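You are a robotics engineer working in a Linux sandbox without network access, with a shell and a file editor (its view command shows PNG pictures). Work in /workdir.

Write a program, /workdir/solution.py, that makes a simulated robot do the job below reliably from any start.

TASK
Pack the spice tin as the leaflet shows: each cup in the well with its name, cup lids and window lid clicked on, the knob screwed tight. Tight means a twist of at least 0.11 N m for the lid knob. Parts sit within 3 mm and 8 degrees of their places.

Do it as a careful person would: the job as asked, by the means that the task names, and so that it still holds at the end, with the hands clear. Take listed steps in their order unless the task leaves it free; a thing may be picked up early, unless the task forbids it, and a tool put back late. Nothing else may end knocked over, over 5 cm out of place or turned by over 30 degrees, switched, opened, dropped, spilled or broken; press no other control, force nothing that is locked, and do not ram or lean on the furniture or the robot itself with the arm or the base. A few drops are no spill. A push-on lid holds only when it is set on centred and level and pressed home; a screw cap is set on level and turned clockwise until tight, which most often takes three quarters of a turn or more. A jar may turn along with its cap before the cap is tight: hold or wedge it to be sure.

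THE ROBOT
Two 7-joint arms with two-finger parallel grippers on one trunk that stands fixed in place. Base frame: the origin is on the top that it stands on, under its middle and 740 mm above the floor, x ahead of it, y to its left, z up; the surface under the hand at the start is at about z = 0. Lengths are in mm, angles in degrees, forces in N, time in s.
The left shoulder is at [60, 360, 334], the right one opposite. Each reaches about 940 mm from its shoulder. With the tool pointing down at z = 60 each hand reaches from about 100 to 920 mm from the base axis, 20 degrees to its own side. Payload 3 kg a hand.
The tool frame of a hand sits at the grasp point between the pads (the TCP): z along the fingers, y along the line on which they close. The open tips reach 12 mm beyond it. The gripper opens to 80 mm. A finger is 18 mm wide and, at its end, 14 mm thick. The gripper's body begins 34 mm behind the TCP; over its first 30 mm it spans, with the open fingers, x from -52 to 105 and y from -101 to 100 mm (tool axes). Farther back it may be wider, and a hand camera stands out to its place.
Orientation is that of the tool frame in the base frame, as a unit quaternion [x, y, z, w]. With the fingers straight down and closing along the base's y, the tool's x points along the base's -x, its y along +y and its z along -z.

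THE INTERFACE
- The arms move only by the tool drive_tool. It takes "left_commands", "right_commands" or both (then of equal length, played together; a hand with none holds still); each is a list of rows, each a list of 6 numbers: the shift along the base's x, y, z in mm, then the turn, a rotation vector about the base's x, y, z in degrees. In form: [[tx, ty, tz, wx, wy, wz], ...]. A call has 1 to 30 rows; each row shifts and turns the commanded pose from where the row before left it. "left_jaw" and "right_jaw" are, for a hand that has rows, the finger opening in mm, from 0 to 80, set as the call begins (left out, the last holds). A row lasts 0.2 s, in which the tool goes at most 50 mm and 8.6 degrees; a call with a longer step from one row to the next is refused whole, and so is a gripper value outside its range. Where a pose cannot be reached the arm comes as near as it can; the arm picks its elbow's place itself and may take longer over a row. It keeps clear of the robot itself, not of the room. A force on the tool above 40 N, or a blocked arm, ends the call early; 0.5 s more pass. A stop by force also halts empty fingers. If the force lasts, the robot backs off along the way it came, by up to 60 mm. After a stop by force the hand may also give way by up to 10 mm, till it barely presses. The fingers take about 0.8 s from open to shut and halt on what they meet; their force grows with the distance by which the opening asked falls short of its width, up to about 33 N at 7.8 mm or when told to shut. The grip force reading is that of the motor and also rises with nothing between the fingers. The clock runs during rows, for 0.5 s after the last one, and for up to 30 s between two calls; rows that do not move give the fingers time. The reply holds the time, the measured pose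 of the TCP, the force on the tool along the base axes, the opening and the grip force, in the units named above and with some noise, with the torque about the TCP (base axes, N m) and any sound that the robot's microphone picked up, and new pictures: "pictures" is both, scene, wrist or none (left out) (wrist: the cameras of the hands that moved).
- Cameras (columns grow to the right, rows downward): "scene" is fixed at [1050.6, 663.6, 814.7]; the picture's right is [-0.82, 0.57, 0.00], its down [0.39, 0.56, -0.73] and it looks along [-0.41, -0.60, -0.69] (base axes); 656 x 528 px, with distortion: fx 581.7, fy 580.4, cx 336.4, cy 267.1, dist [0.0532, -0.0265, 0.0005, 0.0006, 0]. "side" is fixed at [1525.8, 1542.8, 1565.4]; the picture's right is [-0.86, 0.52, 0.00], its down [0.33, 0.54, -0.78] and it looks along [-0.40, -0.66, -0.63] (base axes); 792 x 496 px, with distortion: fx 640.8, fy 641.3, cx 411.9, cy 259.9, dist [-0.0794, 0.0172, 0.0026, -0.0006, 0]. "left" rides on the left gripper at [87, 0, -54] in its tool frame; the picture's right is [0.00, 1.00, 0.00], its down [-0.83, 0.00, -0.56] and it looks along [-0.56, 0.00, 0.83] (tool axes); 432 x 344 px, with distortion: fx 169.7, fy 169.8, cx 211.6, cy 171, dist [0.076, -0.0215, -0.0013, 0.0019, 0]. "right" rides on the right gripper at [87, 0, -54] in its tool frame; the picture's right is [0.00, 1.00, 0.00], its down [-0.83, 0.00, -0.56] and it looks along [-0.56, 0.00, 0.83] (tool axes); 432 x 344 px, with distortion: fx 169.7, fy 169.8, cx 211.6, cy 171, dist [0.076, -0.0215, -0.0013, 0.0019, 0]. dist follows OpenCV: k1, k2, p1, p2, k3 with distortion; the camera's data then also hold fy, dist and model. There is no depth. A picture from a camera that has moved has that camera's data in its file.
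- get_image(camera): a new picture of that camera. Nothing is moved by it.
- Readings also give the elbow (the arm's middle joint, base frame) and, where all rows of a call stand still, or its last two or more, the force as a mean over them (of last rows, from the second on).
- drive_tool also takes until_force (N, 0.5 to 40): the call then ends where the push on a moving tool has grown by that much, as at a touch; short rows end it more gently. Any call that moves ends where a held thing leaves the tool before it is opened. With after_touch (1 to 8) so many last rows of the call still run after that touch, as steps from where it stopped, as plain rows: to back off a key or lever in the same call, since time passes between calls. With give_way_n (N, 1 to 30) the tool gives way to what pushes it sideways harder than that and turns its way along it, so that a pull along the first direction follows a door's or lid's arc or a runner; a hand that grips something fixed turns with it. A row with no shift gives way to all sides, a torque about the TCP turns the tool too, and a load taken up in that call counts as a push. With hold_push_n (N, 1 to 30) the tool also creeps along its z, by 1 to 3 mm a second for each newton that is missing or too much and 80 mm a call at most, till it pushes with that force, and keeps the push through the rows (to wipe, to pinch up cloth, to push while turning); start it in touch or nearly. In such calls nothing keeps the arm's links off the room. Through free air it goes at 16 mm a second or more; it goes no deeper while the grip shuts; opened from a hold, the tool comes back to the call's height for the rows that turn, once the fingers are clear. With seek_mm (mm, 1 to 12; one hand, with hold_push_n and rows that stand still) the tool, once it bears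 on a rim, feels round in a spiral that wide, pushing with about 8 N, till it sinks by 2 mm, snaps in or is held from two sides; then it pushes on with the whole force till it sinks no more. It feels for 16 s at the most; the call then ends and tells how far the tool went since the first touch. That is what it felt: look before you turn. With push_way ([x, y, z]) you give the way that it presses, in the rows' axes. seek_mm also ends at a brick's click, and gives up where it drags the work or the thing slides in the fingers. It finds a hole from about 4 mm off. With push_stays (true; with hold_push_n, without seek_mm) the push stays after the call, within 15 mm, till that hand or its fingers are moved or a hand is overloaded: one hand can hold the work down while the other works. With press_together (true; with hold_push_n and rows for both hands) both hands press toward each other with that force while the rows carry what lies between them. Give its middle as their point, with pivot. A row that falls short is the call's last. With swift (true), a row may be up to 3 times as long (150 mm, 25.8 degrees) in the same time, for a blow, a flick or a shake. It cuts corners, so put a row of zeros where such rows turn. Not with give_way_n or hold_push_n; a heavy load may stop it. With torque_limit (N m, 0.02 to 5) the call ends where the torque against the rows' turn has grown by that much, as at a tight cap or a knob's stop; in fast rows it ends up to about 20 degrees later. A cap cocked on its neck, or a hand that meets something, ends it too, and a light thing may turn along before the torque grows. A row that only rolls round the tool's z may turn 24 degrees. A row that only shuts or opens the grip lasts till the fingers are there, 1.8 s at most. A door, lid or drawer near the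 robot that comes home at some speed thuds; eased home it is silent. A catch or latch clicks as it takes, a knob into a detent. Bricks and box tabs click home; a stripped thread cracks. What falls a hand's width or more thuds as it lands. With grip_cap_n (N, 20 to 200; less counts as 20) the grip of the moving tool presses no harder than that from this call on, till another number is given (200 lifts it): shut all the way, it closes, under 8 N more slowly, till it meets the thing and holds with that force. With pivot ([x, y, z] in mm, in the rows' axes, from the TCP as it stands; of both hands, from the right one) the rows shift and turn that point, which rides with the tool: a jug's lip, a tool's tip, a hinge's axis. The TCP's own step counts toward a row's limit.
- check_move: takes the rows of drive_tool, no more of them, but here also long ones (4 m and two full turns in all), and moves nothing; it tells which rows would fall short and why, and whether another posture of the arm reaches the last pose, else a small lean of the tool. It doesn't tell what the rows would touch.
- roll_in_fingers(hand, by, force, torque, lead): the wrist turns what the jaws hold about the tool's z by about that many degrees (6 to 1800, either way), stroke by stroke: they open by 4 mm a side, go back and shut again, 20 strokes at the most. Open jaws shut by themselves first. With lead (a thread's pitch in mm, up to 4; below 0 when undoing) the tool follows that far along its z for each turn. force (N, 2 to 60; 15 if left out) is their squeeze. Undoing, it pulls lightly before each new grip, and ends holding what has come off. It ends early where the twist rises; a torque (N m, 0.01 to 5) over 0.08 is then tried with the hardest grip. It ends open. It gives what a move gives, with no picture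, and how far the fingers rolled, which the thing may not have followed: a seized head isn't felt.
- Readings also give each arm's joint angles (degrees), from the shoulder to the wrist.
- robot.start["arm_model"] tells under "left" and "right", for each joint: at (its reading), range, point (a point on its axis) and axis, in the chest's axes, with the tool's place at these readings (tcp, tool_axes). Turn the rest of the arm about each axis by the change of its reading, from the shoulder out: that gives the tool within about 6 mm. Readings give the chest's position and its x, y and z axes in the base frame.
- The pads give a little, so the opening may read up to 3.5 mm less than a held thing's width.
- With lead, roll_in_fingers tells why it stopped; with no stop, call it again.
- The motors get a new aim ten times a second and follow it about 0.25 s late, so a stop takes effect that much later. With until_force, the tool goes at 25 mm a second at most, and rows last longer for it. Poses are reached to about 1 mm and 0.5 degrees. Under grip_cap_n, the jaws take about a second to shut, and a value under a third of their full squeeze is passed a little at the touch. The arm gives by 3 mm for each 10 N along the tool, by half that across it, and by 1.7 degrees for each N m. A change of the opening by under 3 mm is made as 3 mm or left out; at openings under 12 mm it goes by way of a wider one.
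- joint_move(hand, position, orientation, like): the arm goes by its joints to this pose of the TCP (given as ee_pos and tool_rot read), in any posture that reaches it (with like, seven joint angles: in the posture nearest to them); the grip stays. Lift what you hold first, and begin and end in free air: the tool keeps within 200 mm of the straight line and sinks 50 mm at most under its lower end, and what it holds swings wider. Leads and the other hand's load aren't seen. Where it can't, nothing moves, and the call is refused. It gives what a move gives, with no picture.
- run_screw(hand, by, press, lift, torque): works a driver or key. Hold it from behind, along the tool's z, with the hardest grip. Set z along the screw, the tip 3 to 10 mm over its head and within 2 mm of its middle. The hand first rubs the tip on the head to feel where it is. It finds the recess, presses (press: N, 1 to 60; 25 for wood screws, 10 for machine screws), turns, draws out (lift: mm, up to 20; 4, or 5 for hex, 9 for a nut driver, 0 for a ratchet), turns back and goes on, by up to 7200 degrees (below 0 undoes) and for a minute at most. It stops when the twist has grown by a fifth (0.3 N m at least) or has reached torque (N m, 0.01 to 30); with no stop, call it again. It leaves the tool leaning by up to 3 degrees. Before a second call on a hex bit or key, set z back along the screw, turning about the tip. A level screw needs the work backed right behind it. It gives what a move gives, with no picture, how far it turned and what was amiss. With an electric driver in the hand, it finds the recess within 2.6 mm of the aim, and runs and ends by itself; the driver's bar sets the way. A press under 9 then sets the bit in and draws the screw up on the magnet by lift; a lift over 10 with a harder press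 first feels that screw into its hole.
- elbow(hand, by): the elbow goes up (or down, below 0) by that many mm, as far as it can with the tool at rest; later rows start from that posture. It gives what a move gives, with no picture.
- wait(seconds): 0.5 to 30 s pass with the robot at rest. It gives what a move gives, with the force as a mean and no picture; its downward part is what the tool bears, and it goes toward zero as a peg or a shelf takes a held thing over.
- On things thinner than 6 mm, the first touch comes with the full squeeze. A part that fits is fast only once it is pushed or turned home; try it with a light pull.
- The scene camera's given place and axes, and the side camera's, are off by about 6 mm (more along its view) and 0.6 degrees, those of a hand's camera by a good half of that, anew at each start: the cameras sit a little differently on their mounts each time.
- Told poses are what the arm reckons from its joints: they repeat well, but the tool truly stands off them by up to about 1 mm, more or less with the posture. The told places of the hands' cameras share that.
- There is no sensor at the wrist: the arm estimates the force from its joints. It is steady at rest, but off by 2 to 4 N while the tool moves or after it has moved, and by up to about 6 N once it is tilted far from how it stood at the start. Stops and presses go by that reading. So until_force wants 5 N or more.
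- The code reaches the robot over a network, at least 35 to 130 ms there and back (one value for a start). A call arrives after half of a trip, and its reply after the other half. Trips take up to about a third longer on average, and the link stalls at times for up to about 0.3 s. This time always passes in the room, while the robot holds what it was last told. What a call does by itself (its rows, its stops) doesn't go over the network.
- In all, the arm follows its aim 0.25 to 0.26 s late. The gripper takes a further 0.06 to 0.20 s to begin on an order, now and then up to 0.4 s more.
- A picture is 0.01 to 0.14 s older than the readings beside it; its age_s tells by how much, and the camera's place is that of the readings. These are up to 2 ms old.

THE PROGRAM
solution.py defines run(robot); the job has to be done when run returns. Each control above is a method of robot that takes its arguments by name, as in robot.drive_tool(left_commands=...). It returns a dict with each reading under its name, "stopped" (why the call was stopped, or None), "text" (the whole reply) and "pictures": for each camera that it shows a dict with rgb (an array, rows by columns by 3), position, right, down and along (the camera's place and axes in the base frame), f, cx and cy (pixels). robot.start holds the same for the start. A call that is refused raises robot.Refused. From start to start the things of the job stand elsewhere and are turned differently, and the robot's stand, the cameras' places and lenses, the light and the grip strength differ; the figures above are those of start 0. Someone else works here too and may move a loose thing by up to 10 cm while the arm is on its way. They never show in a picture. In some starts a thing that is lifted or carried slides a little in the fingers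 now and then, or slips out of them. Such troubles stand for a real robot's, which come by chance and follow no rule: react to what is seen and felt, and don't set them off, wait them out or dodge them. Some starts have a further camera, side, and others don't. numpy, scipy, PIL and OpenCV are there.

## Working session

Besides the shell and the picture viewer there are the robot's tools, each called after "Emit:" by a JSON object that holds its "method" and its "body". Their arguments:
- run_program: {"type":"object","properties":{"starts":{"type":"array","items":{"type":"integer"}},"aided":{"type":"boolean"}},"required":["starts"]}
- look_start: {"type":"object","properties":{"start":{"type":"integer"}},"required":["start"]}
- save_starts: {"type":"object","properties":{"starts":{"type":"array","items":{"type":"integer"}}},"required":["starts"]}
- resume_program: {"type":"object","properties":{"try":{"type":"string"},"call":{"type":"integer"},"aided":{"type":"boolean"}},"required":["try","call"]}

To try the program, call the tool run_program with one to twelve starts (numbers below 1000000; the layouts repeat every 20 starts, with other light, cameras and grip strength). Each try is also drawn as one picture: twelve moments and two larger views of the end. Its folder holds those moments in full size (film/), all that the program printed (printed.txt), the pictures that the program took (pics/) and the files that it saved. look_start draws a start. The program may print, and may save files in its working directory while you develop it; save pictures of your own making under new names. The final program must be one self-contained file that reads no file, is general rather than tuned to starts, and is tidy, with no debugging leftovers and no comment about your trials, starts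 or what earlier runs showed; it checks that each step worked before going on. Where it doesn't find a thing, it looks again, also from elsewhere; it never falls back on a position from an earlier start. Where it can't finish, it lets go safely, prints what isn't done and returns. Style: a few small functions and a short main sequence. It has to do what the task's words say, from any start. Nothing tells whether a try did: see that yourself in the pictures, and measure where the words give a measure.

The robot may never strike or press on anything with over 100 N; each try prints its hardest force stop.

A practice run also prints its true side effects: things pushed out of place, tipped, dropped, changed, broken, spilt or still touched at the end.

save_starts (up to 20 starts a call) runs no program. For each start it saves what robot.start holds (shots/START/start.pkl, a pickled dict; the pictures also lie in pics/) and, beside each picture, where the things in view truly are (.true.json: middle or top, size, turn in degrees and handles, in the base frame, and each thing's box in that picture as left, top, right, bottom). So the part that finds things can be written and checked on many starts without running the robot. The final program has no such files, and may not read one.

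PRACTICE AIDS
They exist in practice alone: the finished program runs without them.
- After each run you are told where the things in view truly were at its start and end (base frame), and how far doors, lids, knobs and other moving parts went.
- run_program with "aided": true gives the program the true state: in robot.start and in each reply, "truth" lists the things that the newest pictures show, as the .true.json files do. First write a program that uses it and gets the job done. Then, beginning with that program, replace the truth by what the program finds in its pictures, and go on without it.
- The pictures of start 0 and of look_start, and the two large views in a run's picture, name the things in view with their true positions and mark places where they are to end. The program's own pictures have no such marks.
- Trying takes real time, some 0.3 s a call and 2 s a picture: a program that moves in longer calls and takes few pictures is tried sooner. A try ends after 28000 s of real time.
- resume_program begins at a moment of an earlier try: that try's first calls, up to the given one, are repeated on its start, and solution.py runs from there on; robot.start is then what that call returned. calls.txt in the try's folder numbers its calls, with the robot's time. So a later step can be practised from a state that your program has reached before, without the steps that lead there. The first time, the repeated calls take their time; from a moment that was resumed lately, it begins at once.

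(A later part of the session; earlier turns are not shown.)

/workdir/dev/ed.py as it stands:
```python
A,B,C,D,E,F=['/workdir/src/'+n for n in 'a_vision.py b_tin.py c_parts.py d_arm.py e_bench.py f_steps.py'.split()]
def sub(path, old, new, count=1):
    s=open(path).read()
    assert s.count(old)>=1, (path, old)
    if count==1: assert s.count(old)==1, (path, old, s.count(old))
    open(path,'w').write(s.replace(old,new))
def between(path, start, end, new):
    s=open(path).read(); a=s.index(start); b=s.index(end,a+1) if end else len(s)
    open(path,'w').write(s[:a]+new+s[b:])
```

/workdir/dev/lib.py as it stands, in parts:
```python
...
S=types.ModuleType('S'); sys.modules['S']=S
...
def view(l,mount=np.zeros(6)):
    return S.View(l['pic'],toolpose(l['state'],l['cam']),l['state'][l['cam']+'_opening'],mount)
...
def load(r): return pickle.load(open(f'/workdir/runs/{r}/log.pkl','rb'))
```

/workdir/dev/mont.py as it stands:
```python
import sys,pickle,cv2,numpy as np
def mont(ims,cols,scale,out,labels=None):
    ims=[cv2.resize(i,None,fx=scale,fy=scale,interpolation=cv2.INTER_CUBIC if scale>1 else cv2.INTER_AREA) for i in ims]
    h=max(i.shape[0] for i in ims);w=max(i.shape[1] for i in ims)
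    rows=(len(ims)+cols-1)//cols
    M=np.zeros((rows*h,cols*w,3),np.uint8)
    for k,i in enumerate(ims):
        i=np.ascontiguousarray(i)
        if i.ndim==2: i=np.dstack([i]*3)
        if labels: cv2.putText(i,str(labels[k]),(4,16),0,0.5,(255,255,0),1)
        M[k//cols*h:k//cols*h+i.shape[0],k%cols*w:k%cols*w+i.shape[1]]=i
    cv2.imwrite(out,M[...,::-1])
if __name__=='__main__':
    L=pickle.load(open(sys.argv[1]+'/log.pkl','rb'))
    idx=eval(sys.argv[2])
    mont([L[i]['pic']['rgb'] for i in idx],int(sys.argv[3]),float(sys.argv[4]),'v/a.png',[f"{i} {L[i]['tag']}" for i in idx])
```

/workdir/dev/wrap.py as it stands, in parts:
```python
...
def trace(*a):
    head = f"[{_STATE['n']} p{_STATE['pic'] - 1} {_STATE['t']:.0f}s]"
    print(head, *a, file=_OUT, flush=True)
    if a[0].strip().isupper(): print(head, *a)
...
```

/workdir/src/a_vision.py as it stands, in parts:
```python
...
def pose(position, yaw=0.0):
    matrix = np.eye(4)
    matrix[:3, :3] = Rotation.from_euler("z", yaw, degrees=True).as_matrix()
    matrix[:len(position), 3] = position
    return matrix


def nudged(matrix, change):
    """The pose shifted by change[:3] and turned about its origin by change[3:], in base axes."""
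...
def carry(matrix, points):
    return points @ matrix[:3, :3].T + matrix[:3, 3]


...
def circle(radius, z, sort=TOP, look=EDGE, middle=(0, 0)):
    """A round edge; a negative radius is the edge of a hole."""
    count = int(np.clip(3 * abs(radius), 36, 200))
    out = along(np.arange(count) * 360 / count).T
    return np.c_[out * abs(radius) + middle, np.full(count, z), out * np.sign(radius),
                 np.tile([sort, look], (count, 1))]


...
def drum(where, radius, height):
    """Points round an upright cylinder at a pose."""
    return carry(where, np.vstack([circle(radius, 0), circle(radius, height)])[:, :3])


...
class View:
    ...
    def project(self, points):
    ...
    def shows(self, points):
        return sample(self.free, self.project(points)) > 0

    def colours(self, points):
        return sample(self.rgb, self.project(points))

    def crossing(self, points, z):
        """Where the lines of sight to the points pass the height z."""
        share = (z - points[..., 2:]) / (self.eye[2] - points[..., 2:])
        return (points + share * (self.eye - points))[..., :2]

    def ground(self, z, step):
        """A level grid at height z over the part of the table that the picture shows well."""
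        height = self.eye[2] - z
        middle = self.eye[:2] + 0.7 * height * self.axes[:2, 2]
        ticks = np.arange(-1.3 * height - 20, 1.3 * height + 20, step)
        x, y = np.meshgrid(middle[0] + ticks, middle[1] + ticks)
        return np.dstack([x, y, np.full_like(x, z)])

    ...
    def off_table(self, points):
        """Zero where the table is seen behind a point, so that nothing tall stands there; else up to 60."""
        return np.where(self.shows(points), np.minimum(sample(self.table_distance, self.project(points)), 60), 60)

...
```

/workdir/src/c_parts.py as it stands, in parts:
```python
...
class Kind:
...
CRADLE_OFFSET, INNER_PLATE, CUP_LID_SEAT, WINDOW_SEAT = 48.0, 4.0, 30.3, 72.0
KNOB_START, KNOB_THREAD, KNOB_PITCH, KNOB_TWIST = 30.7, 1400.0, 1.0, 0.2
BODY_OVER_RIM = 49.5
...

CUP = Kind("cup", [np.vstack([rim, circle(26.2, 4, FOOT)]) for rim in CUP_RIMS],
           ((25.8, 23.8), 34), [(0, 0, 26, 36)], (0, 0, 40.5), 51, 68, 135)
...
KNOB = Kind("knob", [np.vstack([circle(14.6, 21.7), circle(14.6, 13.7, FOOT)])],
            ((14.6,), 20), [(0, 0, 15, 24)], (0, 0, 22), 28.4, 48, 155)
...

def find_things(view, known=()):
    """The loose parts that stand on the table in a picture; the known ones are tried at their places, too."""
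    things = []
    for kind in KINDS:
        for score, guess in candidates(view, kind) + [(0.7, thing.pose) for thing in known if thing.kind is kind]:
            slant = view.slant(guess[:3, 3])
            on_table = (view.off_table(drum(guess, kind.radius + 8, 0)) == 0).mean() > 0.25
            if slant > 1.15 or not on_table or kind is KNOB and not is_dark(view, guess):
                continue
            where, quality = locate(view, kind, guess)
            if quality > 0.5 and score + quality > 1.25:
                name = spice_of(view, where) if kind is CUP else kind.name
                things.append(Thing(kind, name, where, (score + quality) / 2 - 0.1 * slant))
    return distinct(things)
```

Emit:
{"method": "run_program", "body": {"starts": [40,41,42,43,44,45], "aided": true}}

```text
start 40: the program ran to its end; ended at 1378 s after 905 calls; force stops 3, the hardest at 40 N; side effects: none; picture: runs/025_start40/film.png
truly, at the start (base frame, mm): spice tin middle [520.0, -90.0, 41.0], turned 90.0 degrees; turmeric cup middle [734.0, -350.0, 18.0], turned -11.0 degrees; chilli cup middle [659.0, -517.0, 18.0], turned -80.0 degrees; mint cup middle [723.0, -271.0, 18.0], turned 160.0 degrees; cumin cup middle [687.0, -93.0, 18.0], turned -142.0 degrees; salt cup middle [695.0, -171.0, 18.0], turned 90.0 degrees; mustard cup middle [726.0, -429.0, 18.0], turned 89.0 degrees; rock salt cup middle [463.0, -597.0, 18.0], turned -69.0 degrees; inner lid middle [499.0, -338.0, 10.0], turned 90.0 degrees; spice scoop middle [644.0, -217.0, 7.0], turned 90.0 degrees; spice scoop middle [647.0, 48.0, 7.0], turned 91.0 degrees; cup lid middle [708.0, -3.0, 10.0], turned 90.0 degrees; cup lid middle [712.0, 71.0, 10.0], turned 93.0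 degrees; cup lid middle [742.0, 171.0, 10.0], turned -64.0 degrees; cup lid middle [685.0, 285.0, 10.0], turned 27.0 degrees; cup lid middle [580.0, 462.0, 10.0], turned -179.0 degrees
truly, at the end (base frame, mm): spice tin middle [521.0, -86.0, 41.0], turned 90.0 degrees; turmeric cup middle [522.0, -87.0, 22.0], turned -85.0 degrees; chilli cup middle [522.0, -19.0, 22.0], turned 52.0 degrees; mint cup middle [464.0, -52.0, 22.0], turned -48.0 degrees; cumin cup middle [463.0, -119.0, 22.0], turned 43.0 degrees; salt cup middle [521.0, -151.0, 22.0], turned 60.0 degrees; mustard cup middle [580.0, -119.0, 22.0], turned 39.0 degrees; rock salt cup middle [579.0, -52.0, 22.0], turned 22.0 degrees; inner lid middle [523.0, -85.0, 68.0], turned 89.0 degrees; spice scoop middle [570.0, -84.0, 69.0], turned 89.0 degrees; spice scoop middle [475.0, -84.0, 69.0], turned 89.0 degrees; cup lid middle [522.0, -19.0, 44.0], turned 175.0 degrees; cup lid middle [522.0, -87.0, 44.0], turned 104.0 degrees; cup lid middle [464.0, -52.0, 44.0], turned 118.0 degrees; cup lid middle [521.0, -151.0, 44.0], turned -30.0 degrees; cup lid middle [579.0, -52.0, 44.0], turned 121.0 degrees
[70 p23 123s] AGAIN turmeric
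[130 p37 208s] SLIP mint [ 722.3 -272.2   84.9] 
[133 p38 211s] FELL [('mint cup', [704.0, -289.0, 18.0], 0, [0.0, 36.0])] tin [520.6 -90.6]
[616 p106 920s] SLIP knob [ 627.9 -415.9   66.4] 
[619 p107 924s] FELL [] tin [521.  -89.3]
[662 p117 983s] STOP stopped in row 1 (right hand): the force on the tool passed its limit at 40 N (the readings are from after the stop); the commanded pose is now the me 1, the hardest at 40 N
[677 p123 1004s] ASIDE knob
[771 p144 1160s] STOP stopped in row 1 (right hand): the force on the tool passed its limit at 40 N (the readings are from after the stop); the commanded pose is now the me 2, the hardest at 40 N
[786 p150 1181s] ASIDE knob
[836 p165 1270s] STOP stopped in row 1 (right hand): the force on the tool passed its limit at 40 N (the readings are from after the stop); the commanded pose is now the me 3, the hardest at 40 N
Stopped: the knob could not be taken.
Not done: knob
[905 p179 1378s] END 18 3, the hardest at 40 N

start 41: the program ran to its end; ended at 1087 s after 625 calls; force stops 0; side effects: none; picture: runs/025_start41/film.png
truly, at the start (base frame, mm): spice tin middle [498.0, -91.0, 41.0], turned 95.0 degrees; turmeric cup middle [724.0, -506.0, 18.0], turned -24.0 degrees; chilli cup middle [642.0, -492.0, 18.0], turned 92.0 degrees; mint cup middle [675.0, -361.0, 18.0], turned -120.0 degrees; cumin cup middle [670.0, -151.0, 18.0], turned 90.0 degrees; salt cup middle [682.0, -241.0, 18.0], turned -152.0 degrees; mustard cup middle [670.0, -588.0, 18.0], turned 178.0 degrees; rock salt cup middle [505.0, -557.0, 18.0], turned 26.0 degrees; inner lid middle [520.0, -335.0, 10.0], turned 90.0 degrees; spice scoop middle [754.0, -350.0, 7.0], turned 75.0 degrees; spice scoop middle [672.0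, -3.0, 7.0], turned 99.0 degrees; cup lid middle [741.0, -37.0, 10.0], turned -29.0 degrees; cup lid middle [718.0, 91.0, 10.0], turned 88.0 degrees; cup lid middle [677.0, 212.0, 10.0], turned 80.0 degrees; cup lid middle [548.0, 414.0, 10.0], turned 44.0 degrees; cup lid middle [711.0, 382.0, 10.0], turned 133.0 degrees
truly, at the end (base frame, mm): spice tin middle [499.0, -92.0, 41.0], turned 95.0 degrees; turmeric cup middle [500.0, -91.0, 22.0], turned -3.0 degrees; chilli cup middle [494.0, -27.0, 22.0], turned 177.0 degrees; mint cup middle [438.0, -63.0, 22.0], turned 15.0 degrees; cumin cup middle [445.0, -131.0, 22.0], turned 176.0 degrees; salt cup middle [504.0, -158.0, 22.0], turned -88.0 degrees; mustard cup middle [560.0, -120.0, 22.0], turned -156.0 degrees; rock salt cup middle [554.0, -54.0, 22.0], turned 61.0 degrees; inner lid middle [499.0, -92.0, 68.0], turned 95.0 degrees; spice scoop middle [452.0, -97.0, 69.0], turned 96.0 degrees; spice scoop middle [547.0, -89.0, 69.0], turned 96.0 degrees; cup lid middle [500.0, -91.0, 44.0], turned -104.0 degrees; cup lid middle [504.0, -158.0, 44.0], turned 42.0 degrees; cup lid middle [494.0, -27.0, 44.0], turned 25.0 degrees; cup lid middle [445.0, -131.0, 44.0], turned -61.0 degrees; cup lid middle [554.0, -54.0, 44.0], turned -172.0 degrees
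[609 p110 944s] AGAIN knob
[625 p111 1087s] END 19

start 42: the program ran to its end; ended at 1047 s after 620 calls; force stops 0; side effects: none; picture: runs/025_start42/film.png
truly, at the start (base frame, mm): spice tin middle [504.0, -92.0, 41.0], turned 86.0 degrees; turmeric cup middle [722.0, -387.0, 18.0], turned -114.0 degrees; chilli cup middle [702.0, -559.0, 18.0], turned 45.0 degrees; mint cup middle [715.0, -278.0, 18.0], turned 88.0 degrees; cumin cup middle [667.0, -68.0, 18.0], turned 82.0 degrees; salt cup middle [711.0, -185.0, 18.0], turned -141.0 degrees; mustard cup middle [505.0, -541.0, 18.0], turned 84.0 degrees; rock salt cup middle [298.0, -459.0, 18.0], turned 65.0 degrees; inner lid middle [517.0, -336.0, 10.0], turned 91.0 degrees; spice scoop middle [644.0, -217.0, 7.0], turned 90.0 degrees; spice scoop middle [649.0, 48.0, 7.0], turned 93.0 degrees; cup lid middle [720.0, 55.0, 10.0], turned 150.0 degrees; cup lid middle [677.0, 301.0, 10.0], turned 140.0 degrees; cup lid middle [696.0, 141.0, 10.0], turned 95.0 degrees; cup lid middle [621.0, 408.0, 10.0], turned -9.0 degrees; cup lid middle [726.0, 419.0, 10.0], turned 149.0 degrees
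truly, at the end (base frame, mm): spice tin middle [460.0, -79.0, 41.0], turned 86.0 degrees; turmeric cup middle [461.0, -80.0, 22.0], turned -108.0 degrees; chilli cup middle [465.0, -12.0, 22.0], turned 130.0 degrees; mint cup middle [404.0, -42.0, 22.0], turned -157.0 degrees; cumin cup middle [399.0, -108.0, 22.0], turned -117.0 degrees; salt cup middle [455.0, -144.0, 22.0], turned -98.0 degrees; mustard cup middle [515.0, -117.0, 22.0], turned 75.0 degrees; rock salt cup middle [521.0, -50.0, 22.0], turned 111.0 degrees; inner lid middle [460.0, -79.0, 68.0], turned 85.0 degrees; spice scoop middle [506.0, -83.0, 69.0], turned 85.0 degrees; spice scoop middle [411.0, -75.0, 69.0], turned 85.0 degrees; cup lid middle [461.0, -80.0, 44.0], turned -144.0 degrees; cup lid middle [455.0, -144.0, 44.0], turned 75.0 degrees; cup lid middle [465.0, -12.0, 44.0], turned -164.0 degrees; cup lid middle [399.0, -108.0, 44.0], turned -164.0 degrees; cup lid middle [521.0, -50.0, 44.0], turned 125.0 degrees
[189 p47 302s] SLIP mustard [ 504.9 -539.8   85.2] 
[192 p48 304s] FELL [('mustard cup', [506.0, -541.0, 18.0], 0, [0.0, 36.0])] tin [460.8 -77.9]
[620 p102 1047s] END 19

start 43: the program ran to its end; ended at 1139 s after 741 calls; force stops 1, the hardest at 40 N; side effects: none; picture: runs/025_start43/film.png
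truly, at the start (base frame, mm): spice tin middle [491.0, -41.0, 41.0], turned -1.0 degrees; turmeric cup middle [565.0, -445.0, 18.0], turned -22.0 degrees; chilli cup middle [663.0, -455.0, 18.0], turned 61.0 degrees; mint cup middle [672.0, -367.0, 18.0], turned -159.0 degrees; cumin cup middle [714.0, -279.0, 18.0], turned 37.0 degrees; salt cup middle [710.0, -191.0, 18.0], turned 112.0 degrees; mustard cup middle [416.0, -546.0, 18.0], turned 57.0 degrees; rock salt cup middle [549.0, -561.0, 18.0], turned -167.0 degrees; inner lid middle [520.0, -285.0, 10.0], turned 90.0 degrees; spice scoop middle [744.0, -76.0, 7.0], turned 93.0 degrees; spice scoop middle [762.0, 96.0, 7.0], turned 96.0 degrees; cup lid middle [648.0, -37.0, 10.0], turned 94.0 degrees; cup lid middle [695.0, 104.0, 10.0], turned 99.0 degrees; cup lid middle [731.0, 230.0, 10.0], turned 60.0 degrees; cup lid middle [715.0, 451.0, 10.0], turned -80.0 degrees; cup lid middle [635.0, 416.0, 10.0], turned -91.0 degrees
truly, at the end (base frame, mm): spice tin middle [492.0, -40.0, 41.0], turned -1.0 degrees; turmeric cup middle [493.0, -40.0, 22.0], turned -32.0 degrees; chilli cup middle [559.0, -40.0, 22.0], turned 33.0 degrees; mint cup middle [527.0, 17.0, 22.0], turned -119.0 degrees; cumin cup middle [459.0, 18.0, 22.0], turned 117.0 degrees; salt cup middle [425.0, -39.0, 22.0], turned -108.0 degrees; mustard cup middle [458.0, -98.0, 22.0], turned 165.0 degrees; rock salt cup middle [525.0, -99.0, 22.0], turned -157.0 degrees; inner lid middle [493.0, -39.0, 68.0], turned -1.0 degrees; spice scoop middle [491.0, -88.0, 69.0], turned 0.0 degrees; spice scoop middle [492.0, 10.0, 69.0], turned -1.0 degrees; cup lid middle [459.0, 18.0, 44.0], turned 164.0 degrees; cup lid middle [493.0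, -40.0, 44.0], turned 138.0 degrees; cup lid middle [559.0, -40.0, 44.0], turned 90.0 degrees; cup lid middle [525.0, -99.0, 44.0], turned -129.0 degrees; cup lid middle [458.0, -98.0, 44.0], turned 174.0 degrees
[544 p100 829s] SLIP scoop [ 663.5 -127.    60.4] 
[547 p101 832s] FELL [('spice scoop', [681.0, -117.0, 7.0], 0, [0.0, 13.0])] tin [490.9 -40.1]
[595 p111 898s] FELL [('spice scoop', [489.0, -87.0, 71.0], 4, [62.0, 80.0])] tin [490.5 -40. ]
[595 p111 898s] FOUND [489.  -87.3  64.6] tilt 7 0.81
[651 p119 997s] SLIP scoop [699.   98.9  60.4] snap
[654 p120 1003s] FELL [('spice scoop', [718.0, 91.0, 7.0], 0, [0.0, 13.0])] tin [490.9 -40.3]
[736 p132 1128s] STOP stopped in row 8 (right hand): the force on the tool passed its limit at 40 N (the readings are from after the stop); the commanded pose is now the me 1, the hardest at 40 N
Stopped: the right arm was stopped: stopped in row 8 (right hand): the force on the tool passed its limit at 40 N (the readings are from after the stop); the commanded pose is now the measured one.
Not done: knob
[741 p132 1139s] END 18 1, the hardest at 40 N

start 44: the program ran to its end; ended at 1134 s after 663 calls; force stops 0; side effects: none; picture: runs/025_start44/film.png
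truly, at the start (base frame, mm): spice tin middle [487.0, -84.0, 41.0], turned 88.0 degrees; turmeric cup middle [665.0, -601.0, 18.0], turned 41.0 degrees; chilli cup middle [447.0, -523.0, 18.0], turned 15.0 degrees; mint cup middle [713.0, -231.0, 18.0], turned -178.0 degrees; cumin cup middle [674.0, -343.0, 18.0], turned 14.0 degrees; salt cup middle [709.0, -88.0, 18.0], turned -138.0 degrees; mustard cup middle [675.0, -459.0, 18.0], turned -13.0 degrees; rock salt cup middle [552.0, -525.0, 18.0], turned 33.0 degrees; inner lid middle [520.0, -335.0, 10.0], turned 90.0 degrees; spice scoop middle [651.0, -222.0, 7.0], turned 94.0 degrees; spice scoop middle [649.0, 20.0, 7.0], turned 97.0 degrees; cup lid middle [728.0, 12.0, 10.0], turned 106.0 degrees; cup lid middle [589.0, 413.0, 10.0], turned -68.0 degrees; cup lid middle [683.0, 185.0, 10.0], turned 74.0 degrees; cup lid middle [627.0, 327.0, 10.0], turned -12.0 degrees; cup lid middle [693.0, 424.0, 10.0], turned 107.0 degrees
truly, at the end (base frame, mm): spice tin middle [488.0, -81.0, 41.0], turned 88.0 degrees; turmeric cup middle [489.0, -81.0, 22.0], turned -166.0 degrees; chilli cup middle [491.0, -15.0, 22.0], turned 100.0 degrees; mint cup middle [431.0, -46.0, 22.0], turned -62.0 degrees; cumin cup middle [428.0, -112.0, 22.0], turned -162.0 degrees; salt cup middle [486.0, -148.0, 22.0], turned -92.0 degrees; mustard cup middle [545.0, -117.0, 22.0], turned -88.0 degrees; rock salt cup middle [547.0, -50.0, 22.0], turned 60.0 degrees; inner lid middle [488.0, -81.0, 68.0], turned 88.0 degrees; spice scoop middle [441.0, -77.0, 69.0], turned 87.0 degrees; spice scoop middle [536.0, -81.0, 69.0], turned 88.0 degrees; cup lid middle [547.0, -50.0, 44.0], turned -177.0 degrees; cup lid middle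 [431.0, -46.0, 44.0], turned 41.0 degrees; cup lid middle [489.0, -81.0, 44.0], turned 131.0 degrees; cup lid middle [486.0, -148.0, 44.0], turned -74.0 degrees; cup lid middle [428.0, -112.0, 44.0], turned -92.0 degrees
[61 p22 112s] SLIP turmeric [487.2 -84.1 136. ] 
[68 p25 122s] FELL [('turmeric cup', [493.0, -113.0, 30.0], 0, [12.0, 48.0])] tin [487.1 -84.3]
[68 p25 122s] FOUND [ 493.5 -114.1   13.3] tilt 1 0.81
[222 p53 382s] SLIP mustard [ 716.  -190.3   85. ] 
[225 p54 386s] FELL [('mustard cup', [713.0, -227.0, 18.0], 0, [0.0, 36.0])] tin [488.3 -84.3]
[504 p87 786s] SLIP inner lid [ 519.4 -334.3  107.3] 
[507 p88 789s] FELL [('inner lid', [520.0, -335.0, 10.0], 0, [0.0, 19.0])] tin [487.8 -83.9]
[663 p111 1134s] END 19

start 45: the program ran to its end; ended at 638 s after 447 calls; force stops 0; side effects: none; picture: runs/025_start45/film.png
truly, at the start (base frame, mm): spice tin middle [508.0, -34.0, 41.0], turned 83.0 degrees; turmeric cup middle [703.0, -418.0, 18.0], turned -137.0 degrees; chilli cup middle [578.0, -597.0, 18.0], turned -128.0 degrees; mint cup middle [680.0, -282.0, 18.0], turned 77.0 degrees; cumin cup middle [707.0, -55.0, 18.0], turned 96.0 degrees; salt cup middle [716.0, -141.0, 18.0], turned 101.0 degrees; mustard cup middle [541.0, -442.0, 18.0], turned -169.0 degrees; rock salt cup middle [365.0, -453.0, 18.0], turned 70.0 degrees; inner lid middle [520.0, -285.0, 10.0], turned 90.0 degrees; spice scoop middle [657.0, -194.0, 7.0], turned 90.0 degrees; spice scoop middle [652.0, 62.0, 7.0], turned 99.0 degrees; cup lid middle [728.0, 35.0, 10.0], turned 36.0 degrees; cup lid middle [688.0, 173.0, 10.0], turned 97.0 degrees; cup lid middle [688.0, 261.0, 10.0], turned -125.0 degrees; cup lid middle [692.0,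 498.0, 10.0], turned 104.0 degrees; cup lid middle [658.0, 399.0, 10.0], turned -40.0 degrees
truly, at the end (base frame, mm): spice tin middle [508.0, -34.0, 41.0], turned 83.0 degrees; turmeric cup middle [509.0, -33.0, 22.0], turned -123.0 degrees; chilli cup middle [517.0, 32.0, 22.0], turned 70.0 degrees; mint cup middle [455.0, 6.0, 22.0], turned -170.0 degrees; cumin cup middle [447.0, -59.0, 22.0], turned 158.0 degrees; salt cup middle [501.0, -99.0, 22.0], turned 143.0 degrees; mustard cup middle [560.0, -73.0, 22.0], turned 148.0 degrees; rock salt cup middle [569.0, -8.0, 22.0], turned 11.0 degrees; inner lid middle [520.0, -285.0, 10.0], turned 90.0 degrees; spice scoop middle [657.0, -194.0, 7.0], turned 90.0 degrees; spice scoop middle [652.0, 62.0, 7.0], turned 99.0 degrees; cup lid middle [509.0, -33.0, 44.0], turned 99.0 degrees; cup lid middle [455.0, 6.0, 44.0], turned -80.0 degrees; cup lid middle [517.0, 32.0, 44.0], turned -37.0 degrees; cup lid middle [692.0, 498.0, 10.0], turned 104.0 degrees; cup lid middle [658.0, 399.0, 10.0], turned -40.0 degrees
[229 p52 362s] SLIP rock salt [ 699.6 -376.2   85.3] 
[232 p53 364s] FELL [('rock salt cup', [681.0, -379.0, 18.0], 0, [0.0, 36.0])] tin [507.7 -32.9]
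Trying again, as the left arm does not get to its place.
Trying again, as the left arm does not get to its place.
Trying again, as the left arm does not get to its place.
Trying again, as the left arm does not get to its place.
Trying again, as the left arm does not get to its place.
Trying again, as the left arm does not get to its place.
Trying again, as the left arm does not get to its place.
Trying again, as the left arm does not get to its place.
Trying again, as the left arm does not get to its place.
Trying again, as the left arm does not get to its place.
Trying again, as the left arm does not get to its place.
Trying again, as the left arm does not get to its place.
Trying again, as the left arm does not get to its place.
Stopped: the cup lid does not go into its place.
Not done: cumin lid, salt lid, mustard lid, rock salt lid, inner lid, first scoop, second scoop, window lid, knob
[447 p80 638s] END 10
```

```bash
cd /workdir; echo ---40; grep -A42 "fetch knob" runs/025_start40/trace.txt | head -48 | cut -c1-150 | sed 's/array//g'; echo ---43; tail -9 runs/025_start43/trace.txt | cut -c1-170; echo ---45; tail -16 runs/025_start45/trace.txt | cut -c1-170;  grep survey runs/025_start45/trace.txt | head -1 | sed 's/array//g'; sed -n '385,400p' runs/025_start45/calls.txt; echo; grep -B6 -A8 AGAIN runs/025_start41/trace.txt | cut -c1-150;  grep -B5 -A6 AGAIN runs/025_start40/trace.txt | cut -c1-150
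```

```text
---40
[605 p105 906s]  fetch knob right yaw -60 plain True [ 664.2 -614. ] [(([ 663.9, -614.2]), 0.88)]
[608 p106 910s]   second [-0.2 -0.3] 0.0 0.98
[613 p106 915s]   take knob [ 663.8 -614.5   22. ] short 0.0 [ 663.7 -614.1   22. ]
[614 p106 916s]   width 28.1
[616 p106 920s] SLIP knob [ 627.9 -415.9   66.4] 
[619 p107 924s] FELL [] tin [521.  -89.3]
[621 p108 926s]  fetch knob right yaw 0 plain True [ 577.3 -482.5] [(([ 573.2, -486.9]), 0.69)]
[624 p109 931s]   second [0.6 0.6] 0.0 0.53
[628 p109 935s]   take knob [ 573.7 -486.2   22. ] short 0.1 [ 574.5 -486.6   22.1]
[629 p109 936s]   width 16.9
[633 p110 942s]  fetch knob right yaw 30 plain True [ 573.7 -486.2] [(([ 573.7, -488.5]), 0.73)]
[636 p111 947s]   second [ 0.9 -0.9] 0.0 0.42
[639 p112 951s]  fetch knob right yaw 60 plain True [ 573.7 -488.5] [(([ 575.5, -490.8]), 0.7)]
[642 p113 955s]   second [ 1.2 -0.2] 0.0 0.42
[644 p113 958s]   take knob [ 576.7 -491.    22. ] short 0.1 [ 576.6 -490.9   22.1]
[645 p113 959s]   width 17.1
[649 p114 965s]  fetch knob right yaw 90 plain True [ 576.7 -491. ] [(([ 579.5, -493. ]), 0.69)]
[652 p115 970s]   second [0.6 1.1] 0.0 0.36
[655 p116 974s]  fetch knob right yaw -240 plain True [ 579.5 -493. ] [(([ 582.5, -491. ]), 0.75)]
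[658 p117 978s]   second [ 0.2 -0.3] 0.0 0.45
[661 p117 982s]   take knob [ 582.7 -491.3   22. ] short -0.4 [ 581.9 -491.7   21.6]
[662 p117 983s] STOP stopped in row 1 (right hand): the force on the tool passed its limit at 40 N (the readings are from after the stop); the command
[662 p117 983s]   width 28.3
[667 p118 993s]   hold [-4.7 -0.  -0.3] tilt 0.6 0.24
[667 p118 993s]   track [520.9 -86.9] 89.4 0.89 first 0.89 0.0
[669 p119 994s]   hold [ 1.1  0.  -0.3] tilt 0.7 0.0
[669 p119 994s]   track [520.9 -87.1] 89.4 0.87 first 0.87 0.0
[671 p120 996s]   hold [0. 0. 0.] tilt 0.3 0.0
[671 p120 996s]   track [521.3 -86.8] 89.4 0.88 first 0.88 0.0
[673 p121 998s]   hold [-0.5 -0.  -3. ] tilt 0.4 0.29
[673 p121 998s]   track [521.  -86.9] 89.4 0.87 first 0.87 0.0
[675 p122 1001s]   hold [2.7 0.  0.4] tilt 0.3 0.21
[675 p122 1001s]   track [521.1 -87. ] 89.4 0.87 first 0.87 0.0
[677 p123 1004s]   hold [ 1.7 -0.  -3.4] tilt 0.3 0.21
[677 p123 1004s]   track [520.8 -86.8] 89.4 0.88 first 0.88 0.0
[677 p123 1004s] ASIDE knob
[677 p123 1004s]   aside [680.   87.2  21.6]
[685 p124 1027s]  fetch knob left yaw -40 plain True [680.   87.2] []
[698 p130 1049s] survey [('knob', ([ 571., -491.]), 0.73)]
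[700 p131 1054s]  fetch knob right yaw -80 plain True [ 570.7 -490.7] [(([ 576.8, -483.7]), 0.74)]
[703 p132 1058s]   second [1.5 0.1] 0.0 0.47
[708 p132 1064s]   take knob [ 578.3 -483.6   22. ] short 0.6 [ 578.7 -483.5   22.6]
[709 p132 1065s]   width 17.2
[713 p133 1071s]  fetch knob right yaw -110 plain True [ 578.3 -483.6] [(([ 581.4, -483.5]), 0.77)]
[716 p134 1075s]   second [0.1 0.1] 0.0 0.5
[718 p134 1078s]   take knob [ 581.6 -483.5   22. ] short -0.1 [ 581.6 -483.3   21.9]
[719 p134 1079s]   width 16.4
[724 p135 1091s]  fetch knob right yaw -210 plain True [ 581.6 -483.5] [(([ 584.9, -489.8]), 0.73)]
---43
[718 p130 1096s]   width 28.3
[718 p130 1096s]   aside [ 440.  -284.    24.5]
[725 p131 1113s]  fetch knob right yaw 30 plain True [ 440.  -283.9] [(array([ 439.7, -284.2]), 0.85)]
[728 p132 1117s]   second [-0.1 -0.3] 0.0 0.95
[733 p132 1122s]   take knob [ 439.6 -284.5   22. ] short 0.0 [ 439.7 -284.4   22. ]
[734 p132 1124s]   width 28.4
[736 p132 1128s] STOP stopped in row 8 (right hand): the force on the tool passed its limit at 40 N (the readings are from after the stop); the commanded pose is now the 
[736 p132 1128s]   aside [ 480.1 -284.    22. ]
[741 p132 1139s] END 18 1, the hardest at 40 N
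---45
[345 p68 536s]    press [455.8   7.   58.2] 7.8 
[346 p68 537s]    press [455.7   7.1  58.2] 9.5 
[347 p68 537s]    press [455.8   6.7  57. ] 10.4 snap
[352 p69 545s]  fetch cumin lid left yaw -180 plain True [323.2 266.7] [(array([323.1, 266.6]), 0.79)]
[360 p70 552s]  fetch cumin lid left yaw -180 plain True [323.1 266.6] [(array([323.3, 266.3]), 0.77)]
[368 p71 559s]  fetch cumin lid left yaw -180 plain True [323.3 266.3] [(array([323. , 266.6]), 0.78)]
[376 p72 566s]  fetch cumin lid left yaw -180 plain True [323.  266.6] [(array([323.3, 266.6]), 0.8)]
[384 p73 575s]  fetch cumin lid left yaw -180 plain True [323.3 266.6] [(array([323.2, 266.6]), 0.78)]
[392 p74 582s]  fetch cumin lid left yaw -180 plain True [323.2 266.6] [(array([323.3, 266.7]), 0.79)]
[400 p75 590s]  fetch cumin lid left yaw -180 plain True [323.3 266.7] [(array([323.1, 266.9]), 0.8)]
[408 p76 597s]  fetch cumin lid left yaw -180 plain True [323.1 266.9] [(array([323.2, 266.7]), 0.79)]
[416 p77 604s]  fetch cumin lid left yaw -180 plain True [323.2 266.7] [(array([323.1, 266.8]), 0.8)]
[424 p78 611s]  fetch cumin lid left yaw -180 plain True [323.1 266.8] [(array([323.1, 266.4]), 0.79)]
[432 p79 618s]  fetch cumin lid left yaw -180 plain True [323.1 266.4] [(array([323.1, 266.4]), 0.78)]
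[440 p80 626s]  fetch cumin lid left yaw -180 plain True [323.1 266.4] [(array([323.1, 266.7]), 0.8)]
[447 p80 638s] END 10 
[25 p10 46s] survey [('cup lid', ([324., 267.]), 0.96), ('window lid', ([520., 213.]), 0.87), ('cup lid', ([658., 400.]), 0.86), ('cup lid', ([728.,  36.]), 0.86), ('cup lid', ([689., 262.]), 0.85), ('cup lid', ([689., 174.]), 0.85), ('cup lid', ([693., 499.]), 0.85), ('cup lid', ([579., 515.]), 0.81), ('cumin', ([708., -54.]), 0.8), ('scoop', ([653.,  62.]), 0.67), ('scoop', ([ 658., -192.]), 0.62), ('salt', ([ 717., -141.]), 0.58)]
385 576.4 s drive_tool
386 577.5 s drive_tool
387 578.3 s drive_tool
388 579.1 s drive_tool
389 579.9 s drive_tool
390 580.9 s drive_tool
391 582.1 s drive_tool
392 582.2 s get_image
393 583.8 s drive_tool
394 584.8 s drive_tool
395 585.6 s drive_tool
396 586.3 s drive_tool
397 587.1 s drive_tool
398 588.0 s drive_tool
399 589.6 s drive_tool
400 589.7 s get_image

[597 p109 925s]   width 28.1
[602 p110 936s]   hold [-0.7  0.  -0.2] tilt 0.2 0.74
[602 p110 936s]   track [499.6 -90.6] 95.4 0.89 first 0.89 0.0
[602 p110 936s]   base [-0. -0.] 0.89
[608 p110 942s]   entry [ 0.1 -0.5 13.9]
[609 p110 944s]   set [500.  -90.8 124.2] gap 4.3 [500.5 -91.  128.5] 0.6 
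[609 p110 944s] AGAIN knob
[612 p111 947s]   hold [-0.1  0.  -0.2] tilt 0.4 0.69
[612 p111 947s]   track [499.4 -90.2] 95.4 0.89 first 0.89 0.0
[612 p111 947s]   base [0. 0.] 0.89
[618 p111 952s]   entry [-0.1  0.4 14.3]
[619 p111 956s]   set [499.8 -90.4 124.4] gap -0.1 [499.4 -90.9 124.3] 2.5 
[620 p111 1007s]    roll 720.0 [499.1 -90.8 122.5] 
[621 p111 1069s]    roll 1393.0 [499.5 -91.  121.4] the twist at the wrist rose to the torque asked for
[622 p111 1082s]    roll 1395.0 [499.4 -91.1 121.4] the twist at the wrist rose to the torque asked for
[58 p22 104s]   width 51.0
[63 p23 113s]   hold [-2.8 -0.1  0.1] tilt 0.8 0.61
[63 p23 113s]   track [520.4 -90.4] 90.5 0.76 first 0.76 0.0
[69 p23 121s]   entry [ 0.  -0.3 12.1]
[70 p23 123s]   set [522.8 -91.7  44.6] gap 2.6 [521.9 -91.4  52.1] 0.8 
[70 p23 123s] AGAIN turmeric
[73 p24 126s]   hold [ 1.8 -0.1 -1.3] tilt 0.7 0.8
[73 p24 126s]   track [520.1 -90.5] 90.4 0.77 first 0.77 0.0
[76 p24 131s]   entry [-0.2  0.1 12.1]
[77 p24 133s]   set [521.5 -91.   45.9] gap 0.6 [521.5 -91.2  50.1] 1.1 
[83 p26 141s]   inspect turmeric [ 1.2 -0.4  0.8] rise 1.6 turn -0.0 0.99
[85 p27 145s]  fetch chilli right yaw 10 plain True [ 660.8 -516.5] [(array([ 659. , -517.7]), 0.85)]
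```

```bash
cd /workdir && cat > solution.py <<'EOF'
def run(robot):
    print("\n".join(l for l in robot.start["text"].split("\n") if not any(k in l for k in ("chest", "grip_force", "torque:"))))
EOF
sed -n '350,360p' runs/025_start45/calls.txt; sed -n '733,741p' runs/025_start43/calls.txt
```

```text
350 541.0 s drive_tool
351 545.1 s drive_tool
352 545.2 s get_image
353 546.9 s drive_tool
354 547.7 s drive_tool
355 548.5 s drive_tool
356 549.2 s drive_tool
357 550.0 s drive_tool
358 550.9 s drive_tool
359 552.4 s drive_tool
360 552.5 s get_image
733 1122.5 s drive_tool
734 1124.2 s drive_tool
735 1125.6 s drive_tool
736 1127.8 s drive_tool
737 1130.6 s drive_tool
738 1133.8 s drive_tool
739 1135.2 s drive_tool
740 1137.2 s drive_tool
741 1139.4 s drive_tool
```

Emit:
{"method": "resume_program", "body": {"try": "025_start45", "call": 356}}

```text
start 45: the program ran to its end; ended at 549 s after 0 calls; force stops 0; side effects: none; picture: runs/026_start45/film.png
truly, at the start (base frame, mm): spice tin middle [508.0, -34.0, 41.0], turned 83.0 degrees; turmeric cup middle [703.0, -418.0, 18.0], turned -137.0 degrees; chilli cup middle [578.0, -597.0, 18.0], turned -128.0 degrees; mint cup middle [680.0, -282.0, 18.0], turned 77.0 degrees; cumin cup middle [707.0, -55.0, 18.0], turned 96.0 degrees; salt cup middle [716.0, -141.0, 18.0], turned 101.0 degrees; mustard cup middle [541.0, -442.0, 18.0], turned -169.0 degrees; rock salt cup middle [365.0, -453.0, 18.0], turned 70.0 degrees; inner lid middle [520.0, -285.0, 10.0], turned 90.0 degrees; spice scoop middle [657.0, -194.0, 7.0], turned 90.0 degrees; spice scoop middle [652.0, 62.0, 7.0], turned 99.0 degrees; cup lid middle [728.0, 35.0, 10.0], turned 36.0 degrees; cup lid middle [688.0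, 173.0, 10.0], turned 97.0 degrees; cup lid middle [688.0, 261.0, 10.0], turned -125.0 degrees; cup lid middle [692.0, 498.0, 10.0], turned 104.0 degrees; cup lid middle [658.0, 399.0, 10.0], turned -40.0 degrees
truly, at the end (base frame, mm): spice tin middle [508.0, -34.0, 41.0], turned 83.0 degrees; turmeric cup middle [509.0, -33.0, 22.0], turned -123.0 degrees; chilli cup middle [517.0, 32.0, 22.0], turned 70.0 degrees; mint cup middle [455.0, 6.0, 22.0], turned -170.0 degrees; cumin cup middle [447.0, -59.0, 22.0], turned 158.0 degrees; salt cup middle [501.0, -99.0, 22.0], turned 143.0 degrees; mustard cup middle [560.0, -73.0, 22.0], turned 148.0 degrees; rock salt cup middle [569.0, -8.0, 22.0], turned 11.0 degrees; inner lid middle [520.0, -285.0, 10.0], turned 90.0 degrees; spice scoop middle [657.0, -194.0, 7.0], turned 90.0 degrees; spice scoop middle [652.0, 62.0, 7.0], turned 99.0 degrees; cup lid middle [509.0, -33.0, 44.0], turned 99.0 degrees; cup lid middle [455.0, 6.0, 44.0], turned -80.0 degrees; cup lid middle [517.0, 32.0, 44.0], turned -37.0 degrees; cup lid middle [692.0, 498.0, 10.0], turned 104.0 degrees; cup lid middle [658.0, 399.0, 10.0], turned -40.0 degrees
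time: 549.2
left_ee_pos: [322.7, 266.3, 126.4]
left_tool_rot: [1.0, 0.0, -0.001, -0.001]
left_contact_force: [1.0, -0.1, -0.7]
left_opening: 29.6
left_joint angles: [65.9, -31.8, -64.2, 173.6, -55.8, 35.1, -124.2]
left_elbow: [72.0, 514.8, 620.9]
left hand out of reach, approached as far as the arm can: row 1 (row 1: the arm would meet the robot's body; short by 12.0 mm and 0.0 degrees)
right_ee_pos: [469.6, -415.4, 329.7]
right_tool_rot: [0.001, 1.0, 0.001, 0.002]
right_contact_force: [0.0, -0.3, 0.9]
right_opening: 57.3
right_joint angles: [-37.4, -26.4, 27.6, 143.0, 13.8, 61.3, -18.8]
right_elbow: [24.0, -284.0, 649.9]
left joints allow a turn about the tool's z of: [0.0, -240.0]
```

Emit:
{"method": "resume_program", "body": {"try": "025_start43", "call": 736}}

```text
start 43: the program ran to its end; ended at 1128 s after 0 calls; force stops 1, the hardest at 40 N; side effects: st knob is still touched; picture: runs/027_start43/film.png
truly, at the start (base frame, mm): spice tin middle [491.0, -41.0, 41.0], turned -1.0 degrees; turmeric cup middle [565.0, -445.0, 18.0], turned -22.0 degrees; chilli cup middle [663.0, -455.0, 18.0], turned 61.0 degrees; mint cup middle [672.0, -367.0, 18.0], turned -159.0 degrees; cumin cup middle [714.0, -279.0, 18.0], turned 37.0 degrees; salt cup middle [710.0, -191.0, 18.0], turned 112.0 degrees; mustard cup middle [416.0, -546.0, 18.0], turned 57.0 degrees; rock salt cup middle [549.0, -561.0, 18.0], turned -167.0 degrees; inner lid middle [520.0, -285.0, 10.0], turned 90.0 degrees; spice scoop middle [744.0, -76.0, 7.0], turned 93.0 degrees; spice scoop middle [762.0, 96.0, 7.0], turned 96.0 degrees; cup lid middle [648.0, -37.0, 10.0], turned 94.0 degrees; cup lid middle [695.0, 104.0, 10.0], turned 99.0 degrees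; cup lid middle [731.0, 230.0, 10.0], turned 60.0 degrees; cup lid middle [715.0, 451.0, 10.0], turned -80.0 degrees; cup lid middle [635.0, 416.0, 10.0], turned -91.0 degrees
truly, at the end (base frame, mm): spice tin middle [492.0, -40.0, 41.0], turned -1.0 degrees; turmeric cup middle [493.0, -40.0, 22.0], turned -32.0 degrees; chilli cup middle [559.0, -40.0, 22.0], turned 33.0 degrees; mint cup middle [527.0, 17.0, 22.0], turned -119.0 degrees; cumin cup middle [459.0, 18.0, 22.0], turned 117.0 degrees; salt cup middle [425.0, -39.0, 22.0], turned -108.0 degrees; mustard cup middle [458.0, -98.0, 22.0], turned 165.0 degrees; rock salt cup middle [525.0, -99.0, 22.0], turned -157.0 degrees; inner lid middle [493.0, -39.0, 68.0], turned -1.0 degrees; spice scoop middle [491.0, -88.0, 69.0], turned 0.0 degrees; spice scoop middle [492.0, 10.0, 69.0], turned -1.0 degrees; cup lid middle [459.0, 18.0, 44.0], turned 164.0 degrees; cup lid middle [493.0, -40.0, 44.0], turned 138.0 degrees; cup lid middle [559.0, -40.0, 44.0], turned 90.0 degrees; cup lid middle [525.0, -99.0, 44.0], turned -129.0 degrees; cup lid middle [458.0, -98.0, 44.0], turned 174.0 degrees
time: 1127.8
left_ee_pos: [470.3, 360.2, 330.4]
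left_tool_rot: [-0.002, 1.0, -0.001, -0.001]
left_contact_force: [0.3, 0.5, 0.4]
left_opening: 31.3
left_joint angles: [31.4, -27.3, -29.3, 143.2, -14.6, 61.9, 12.1]
left_elbow: [11.9, 436.9, 648.0]
right_ee_pos: [478.9, -188.5, 66.6]
right_tool_rot: [0.11, 0.994, -0.001, -0.001]
right_contact_force: [1.0, -1.5, 0.4]
right_opening: 28.4
right_joint angles: [-8.9, 19.0, 26.8, 144.6, -25.4, 20.2, 53.2]
right_elbow: [235.9, -350.1, 609.1]
right joints allow a turn about the tool's z of: [130.0, -290.0]
stops so far: 1, the hardest at 40 N
stopped in row 8 (right hand): the force on the tool passed its limit at 40 N (the readings are from after the stop); the commanded pose is now the measured one
```

```bash
cd /workdir && cat > dev/t.py <<'EOF'
from lib import *
L=load('025_start40'); ims=[]
for i,p in ((106,(664,-614)),(107,(576,-485)),(108,(574,-487)),(109,(574,-487)),(110,(574,-488)),(112,(576,-491)),(114,(580,-493)),(116,(582,-491)),(124,(680,87)),(131,(577,-484)),(133,(581,-484)),(135,(584,-488))):
    l=L[i]; v=view(l,l['mount']); c=v.project(np.array([[*p,10.]]))[0]
    print(i,[ (t['name'],t['centre'],t['tilt'],t['size'],t['foot_top_z']) for t in l['truth'] if 'knob' in t['name']])
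    ims.append(cv2.getRectSubPix(np.clip(v.rgb*1.4,0,255).astype(np.uint8),(75,75),tuple(map(float,c))))
mont(ims,4,4,'v/a.png')
EOF
python3 dev/t.py
```

```text
106 []
107 []
108 []
109 []
110 []
112 []
114 []
116 []
124 []
131 []
133 []
135 []
```

View /workdir/v/a.png

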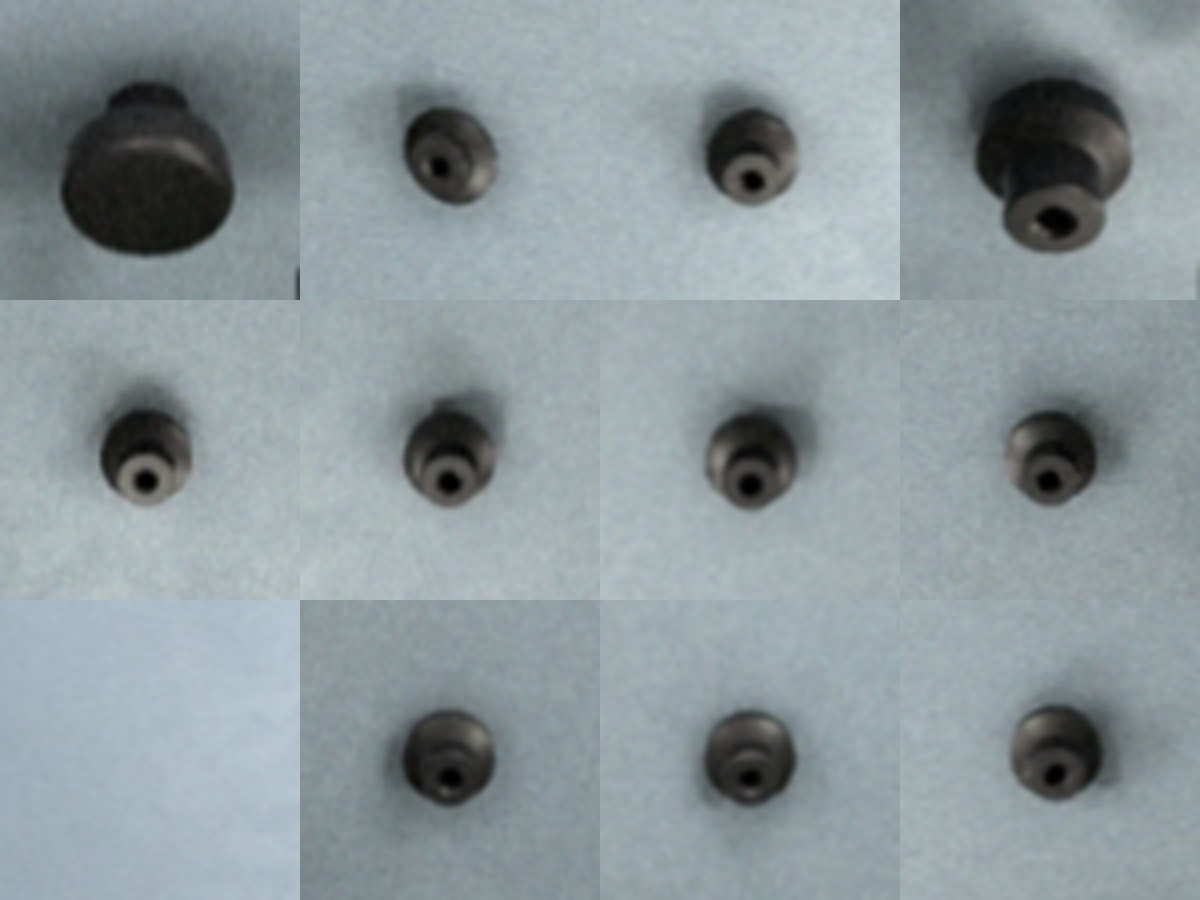

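```bash
cd /workdir/dev && python3 - <<'EOF'
from ed import *
sub(C,'''def find_things(''','''def dark_patches(view, z):
    """The dark patches of a knob's size that the picture shows at a height, each as its level points."""
    grid = view.ground(z, 1.0)
    grey = view.colours(grid).mean(-1)
    dark = (grey < 0.6 * cv2.medianBlur(grey.astype(np.uint8), 81)) & view.shows(grid)
    count, blobs, stats, _ = cv2.connectedComponentsWithStats(dark.astype(np.uint8))
    return [grid[blobs == blob][:, :2] for blob in range(1, count)
            if stats[blob, cv2.CC_STAT_AREA] > 400 and stats[blob, 2:4].max() < 46]


def fallen_knob(views, spot):
    """The pose of a knob that rests at a spot on its foot, side or head, and how well its shape fits the pictures."""
    level, corner = spot[2] + KNOB.height / 2, spot[:2] - 60

    def filled(pieces):
        mask = np.zeros((120, 120), np.uint8)
        for piece in pieces:
            cv2.fillPoly(mask, [(8 * (piece - corner)).astype(np.int32)], 1, shift=3)
        return mask

    def shape(view, where):
        return filled(cv2.convexHull(view.crossing(carry(where, piece), level).astype(np.float32)) for piece in KNOB_PIECES)

    seen = []
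    for view in views:
        for patch in dark_patches(view, level):
            if np.linalg.norm(patch.mean(0) - spot[:2]) < 30:
                mask = np.zeros((120, 120), np.uint8)
                mask[tuple((patch - corner).round().astype(int).T[::-1])] = 1
                seen.append((view, filled(border + corner for border in cv2.findContours(mask, cv2.RETR_EXTERNAL, 1)[0])))
    best = (None, 0.0)
    for tilt, yaw in [(0, 0), (180, 0)] + [(tilt, yaw) for tilt in (66, 90) for yaw in range(0, 360, 5)] if len(seen) > 1 else []:
        where = pose(spot, yaw) @ nudged(np.eye(4), [0, 0, 0, 0, tilt, 0]) @ pose([0, 0, -KNOB_HEAD])
        where[2, 3] += spot[2] - carry(where, np.vstack(KNOB_PIECES))[:, 2].min()
        for _ in range(2):
            shifts = [np.argwhere(mask).mean(0) - np.argwhere(shape(view, where)).mean(0) for view, mask in seen]
            where[:2, 3] += np.mean(shifts, 0)[::-1]
        overlap = np.mean([(mask & shape(view, where)).sum() / (mask | shape(view, where)).sum() for view, mask in seen])
        best = max(best, (where, overlap), key=lambda result: result[1])
        trace('k', tilt, yaw, overlap)  #DBG
    return best


def find_things(''')
sub(C,'''CUP = Kind(''','''KNOB_PIECES = [np.vstack([circle(radius, z) for radius, z in piece])[:, :3] for piece in
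               ([(8.5, 0), (8.5, 11)], [(8.5, 11), (14.6, 13.7), (14.6, 21.7)])]

CUP = Kind(''')
sub(C,"KNOB_START, KNOB_THREAD, KNOB_PITCH, KNOB_TWIST = 30.7, 1400.0, 1.0, 0.2","KNOB_HEAD, KNOB_START, KNOB_THREAD, KNOB_PITCH, KNOB_TWIST = 17.7, 30.7, 1400.0, 1.0, 0.2")
EOF
cd ..; cat > dev/t.py <<'EOF'
from lib import *
L=load('025_start40')
def go(idx,spot):
    V=[view(L[i],L[i]['mount']) for i in idx]; sc={}
    S.trace=lambda k,t,y,o: sc.__setitem__(t,max(sc.get(t,(0,0)),(round(float(o),2),y)))
    t0=time.time(); W,q=S.fallen_knob(V,np.array([*spot,0.])); print(idx,W[:3,3],W[:3,2],sc,round(time.time()-t0,1))
go((105,106),(660,-610)); go((110,111),(570,-490)); go((114,115,116),(585,-485)); go((131,132),(580,-480))
for i in (107,108,124,125,126,127,128,129,130):
    v=view(L[i],L[i]['mount']); print(i,[(p.mean(0).round(),len(p),v.off_table(S.drum(S.pose(p.mean(0)),25,0)).max()) for p in S.dark_patches(v,12)])
EOF
python3 dev/t.py
```

```text
Traceback (most recent call last):
  File "/workdir/dev/t.py", line 7, in <module>
    go((105,106),(660,-610)); go((110,111),(570,-490)); go((114,115,116),(585,-485)); go((131,132),(580,-480))
    ~~^^^^^^^^^^^^^^^^^^^^^^
  File "/workdir/dev/t.py", line 6, in go
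    t0=time.time(); W,q=S.fallen_knob(V,np.array([*spot,0.])); print(idx,W[:3,3],W[:3,2],sc,round(time.time()-t0,1))
                                                                         ~^^^^^^
TypeError: 'NoneType' object is not subscriptable
```

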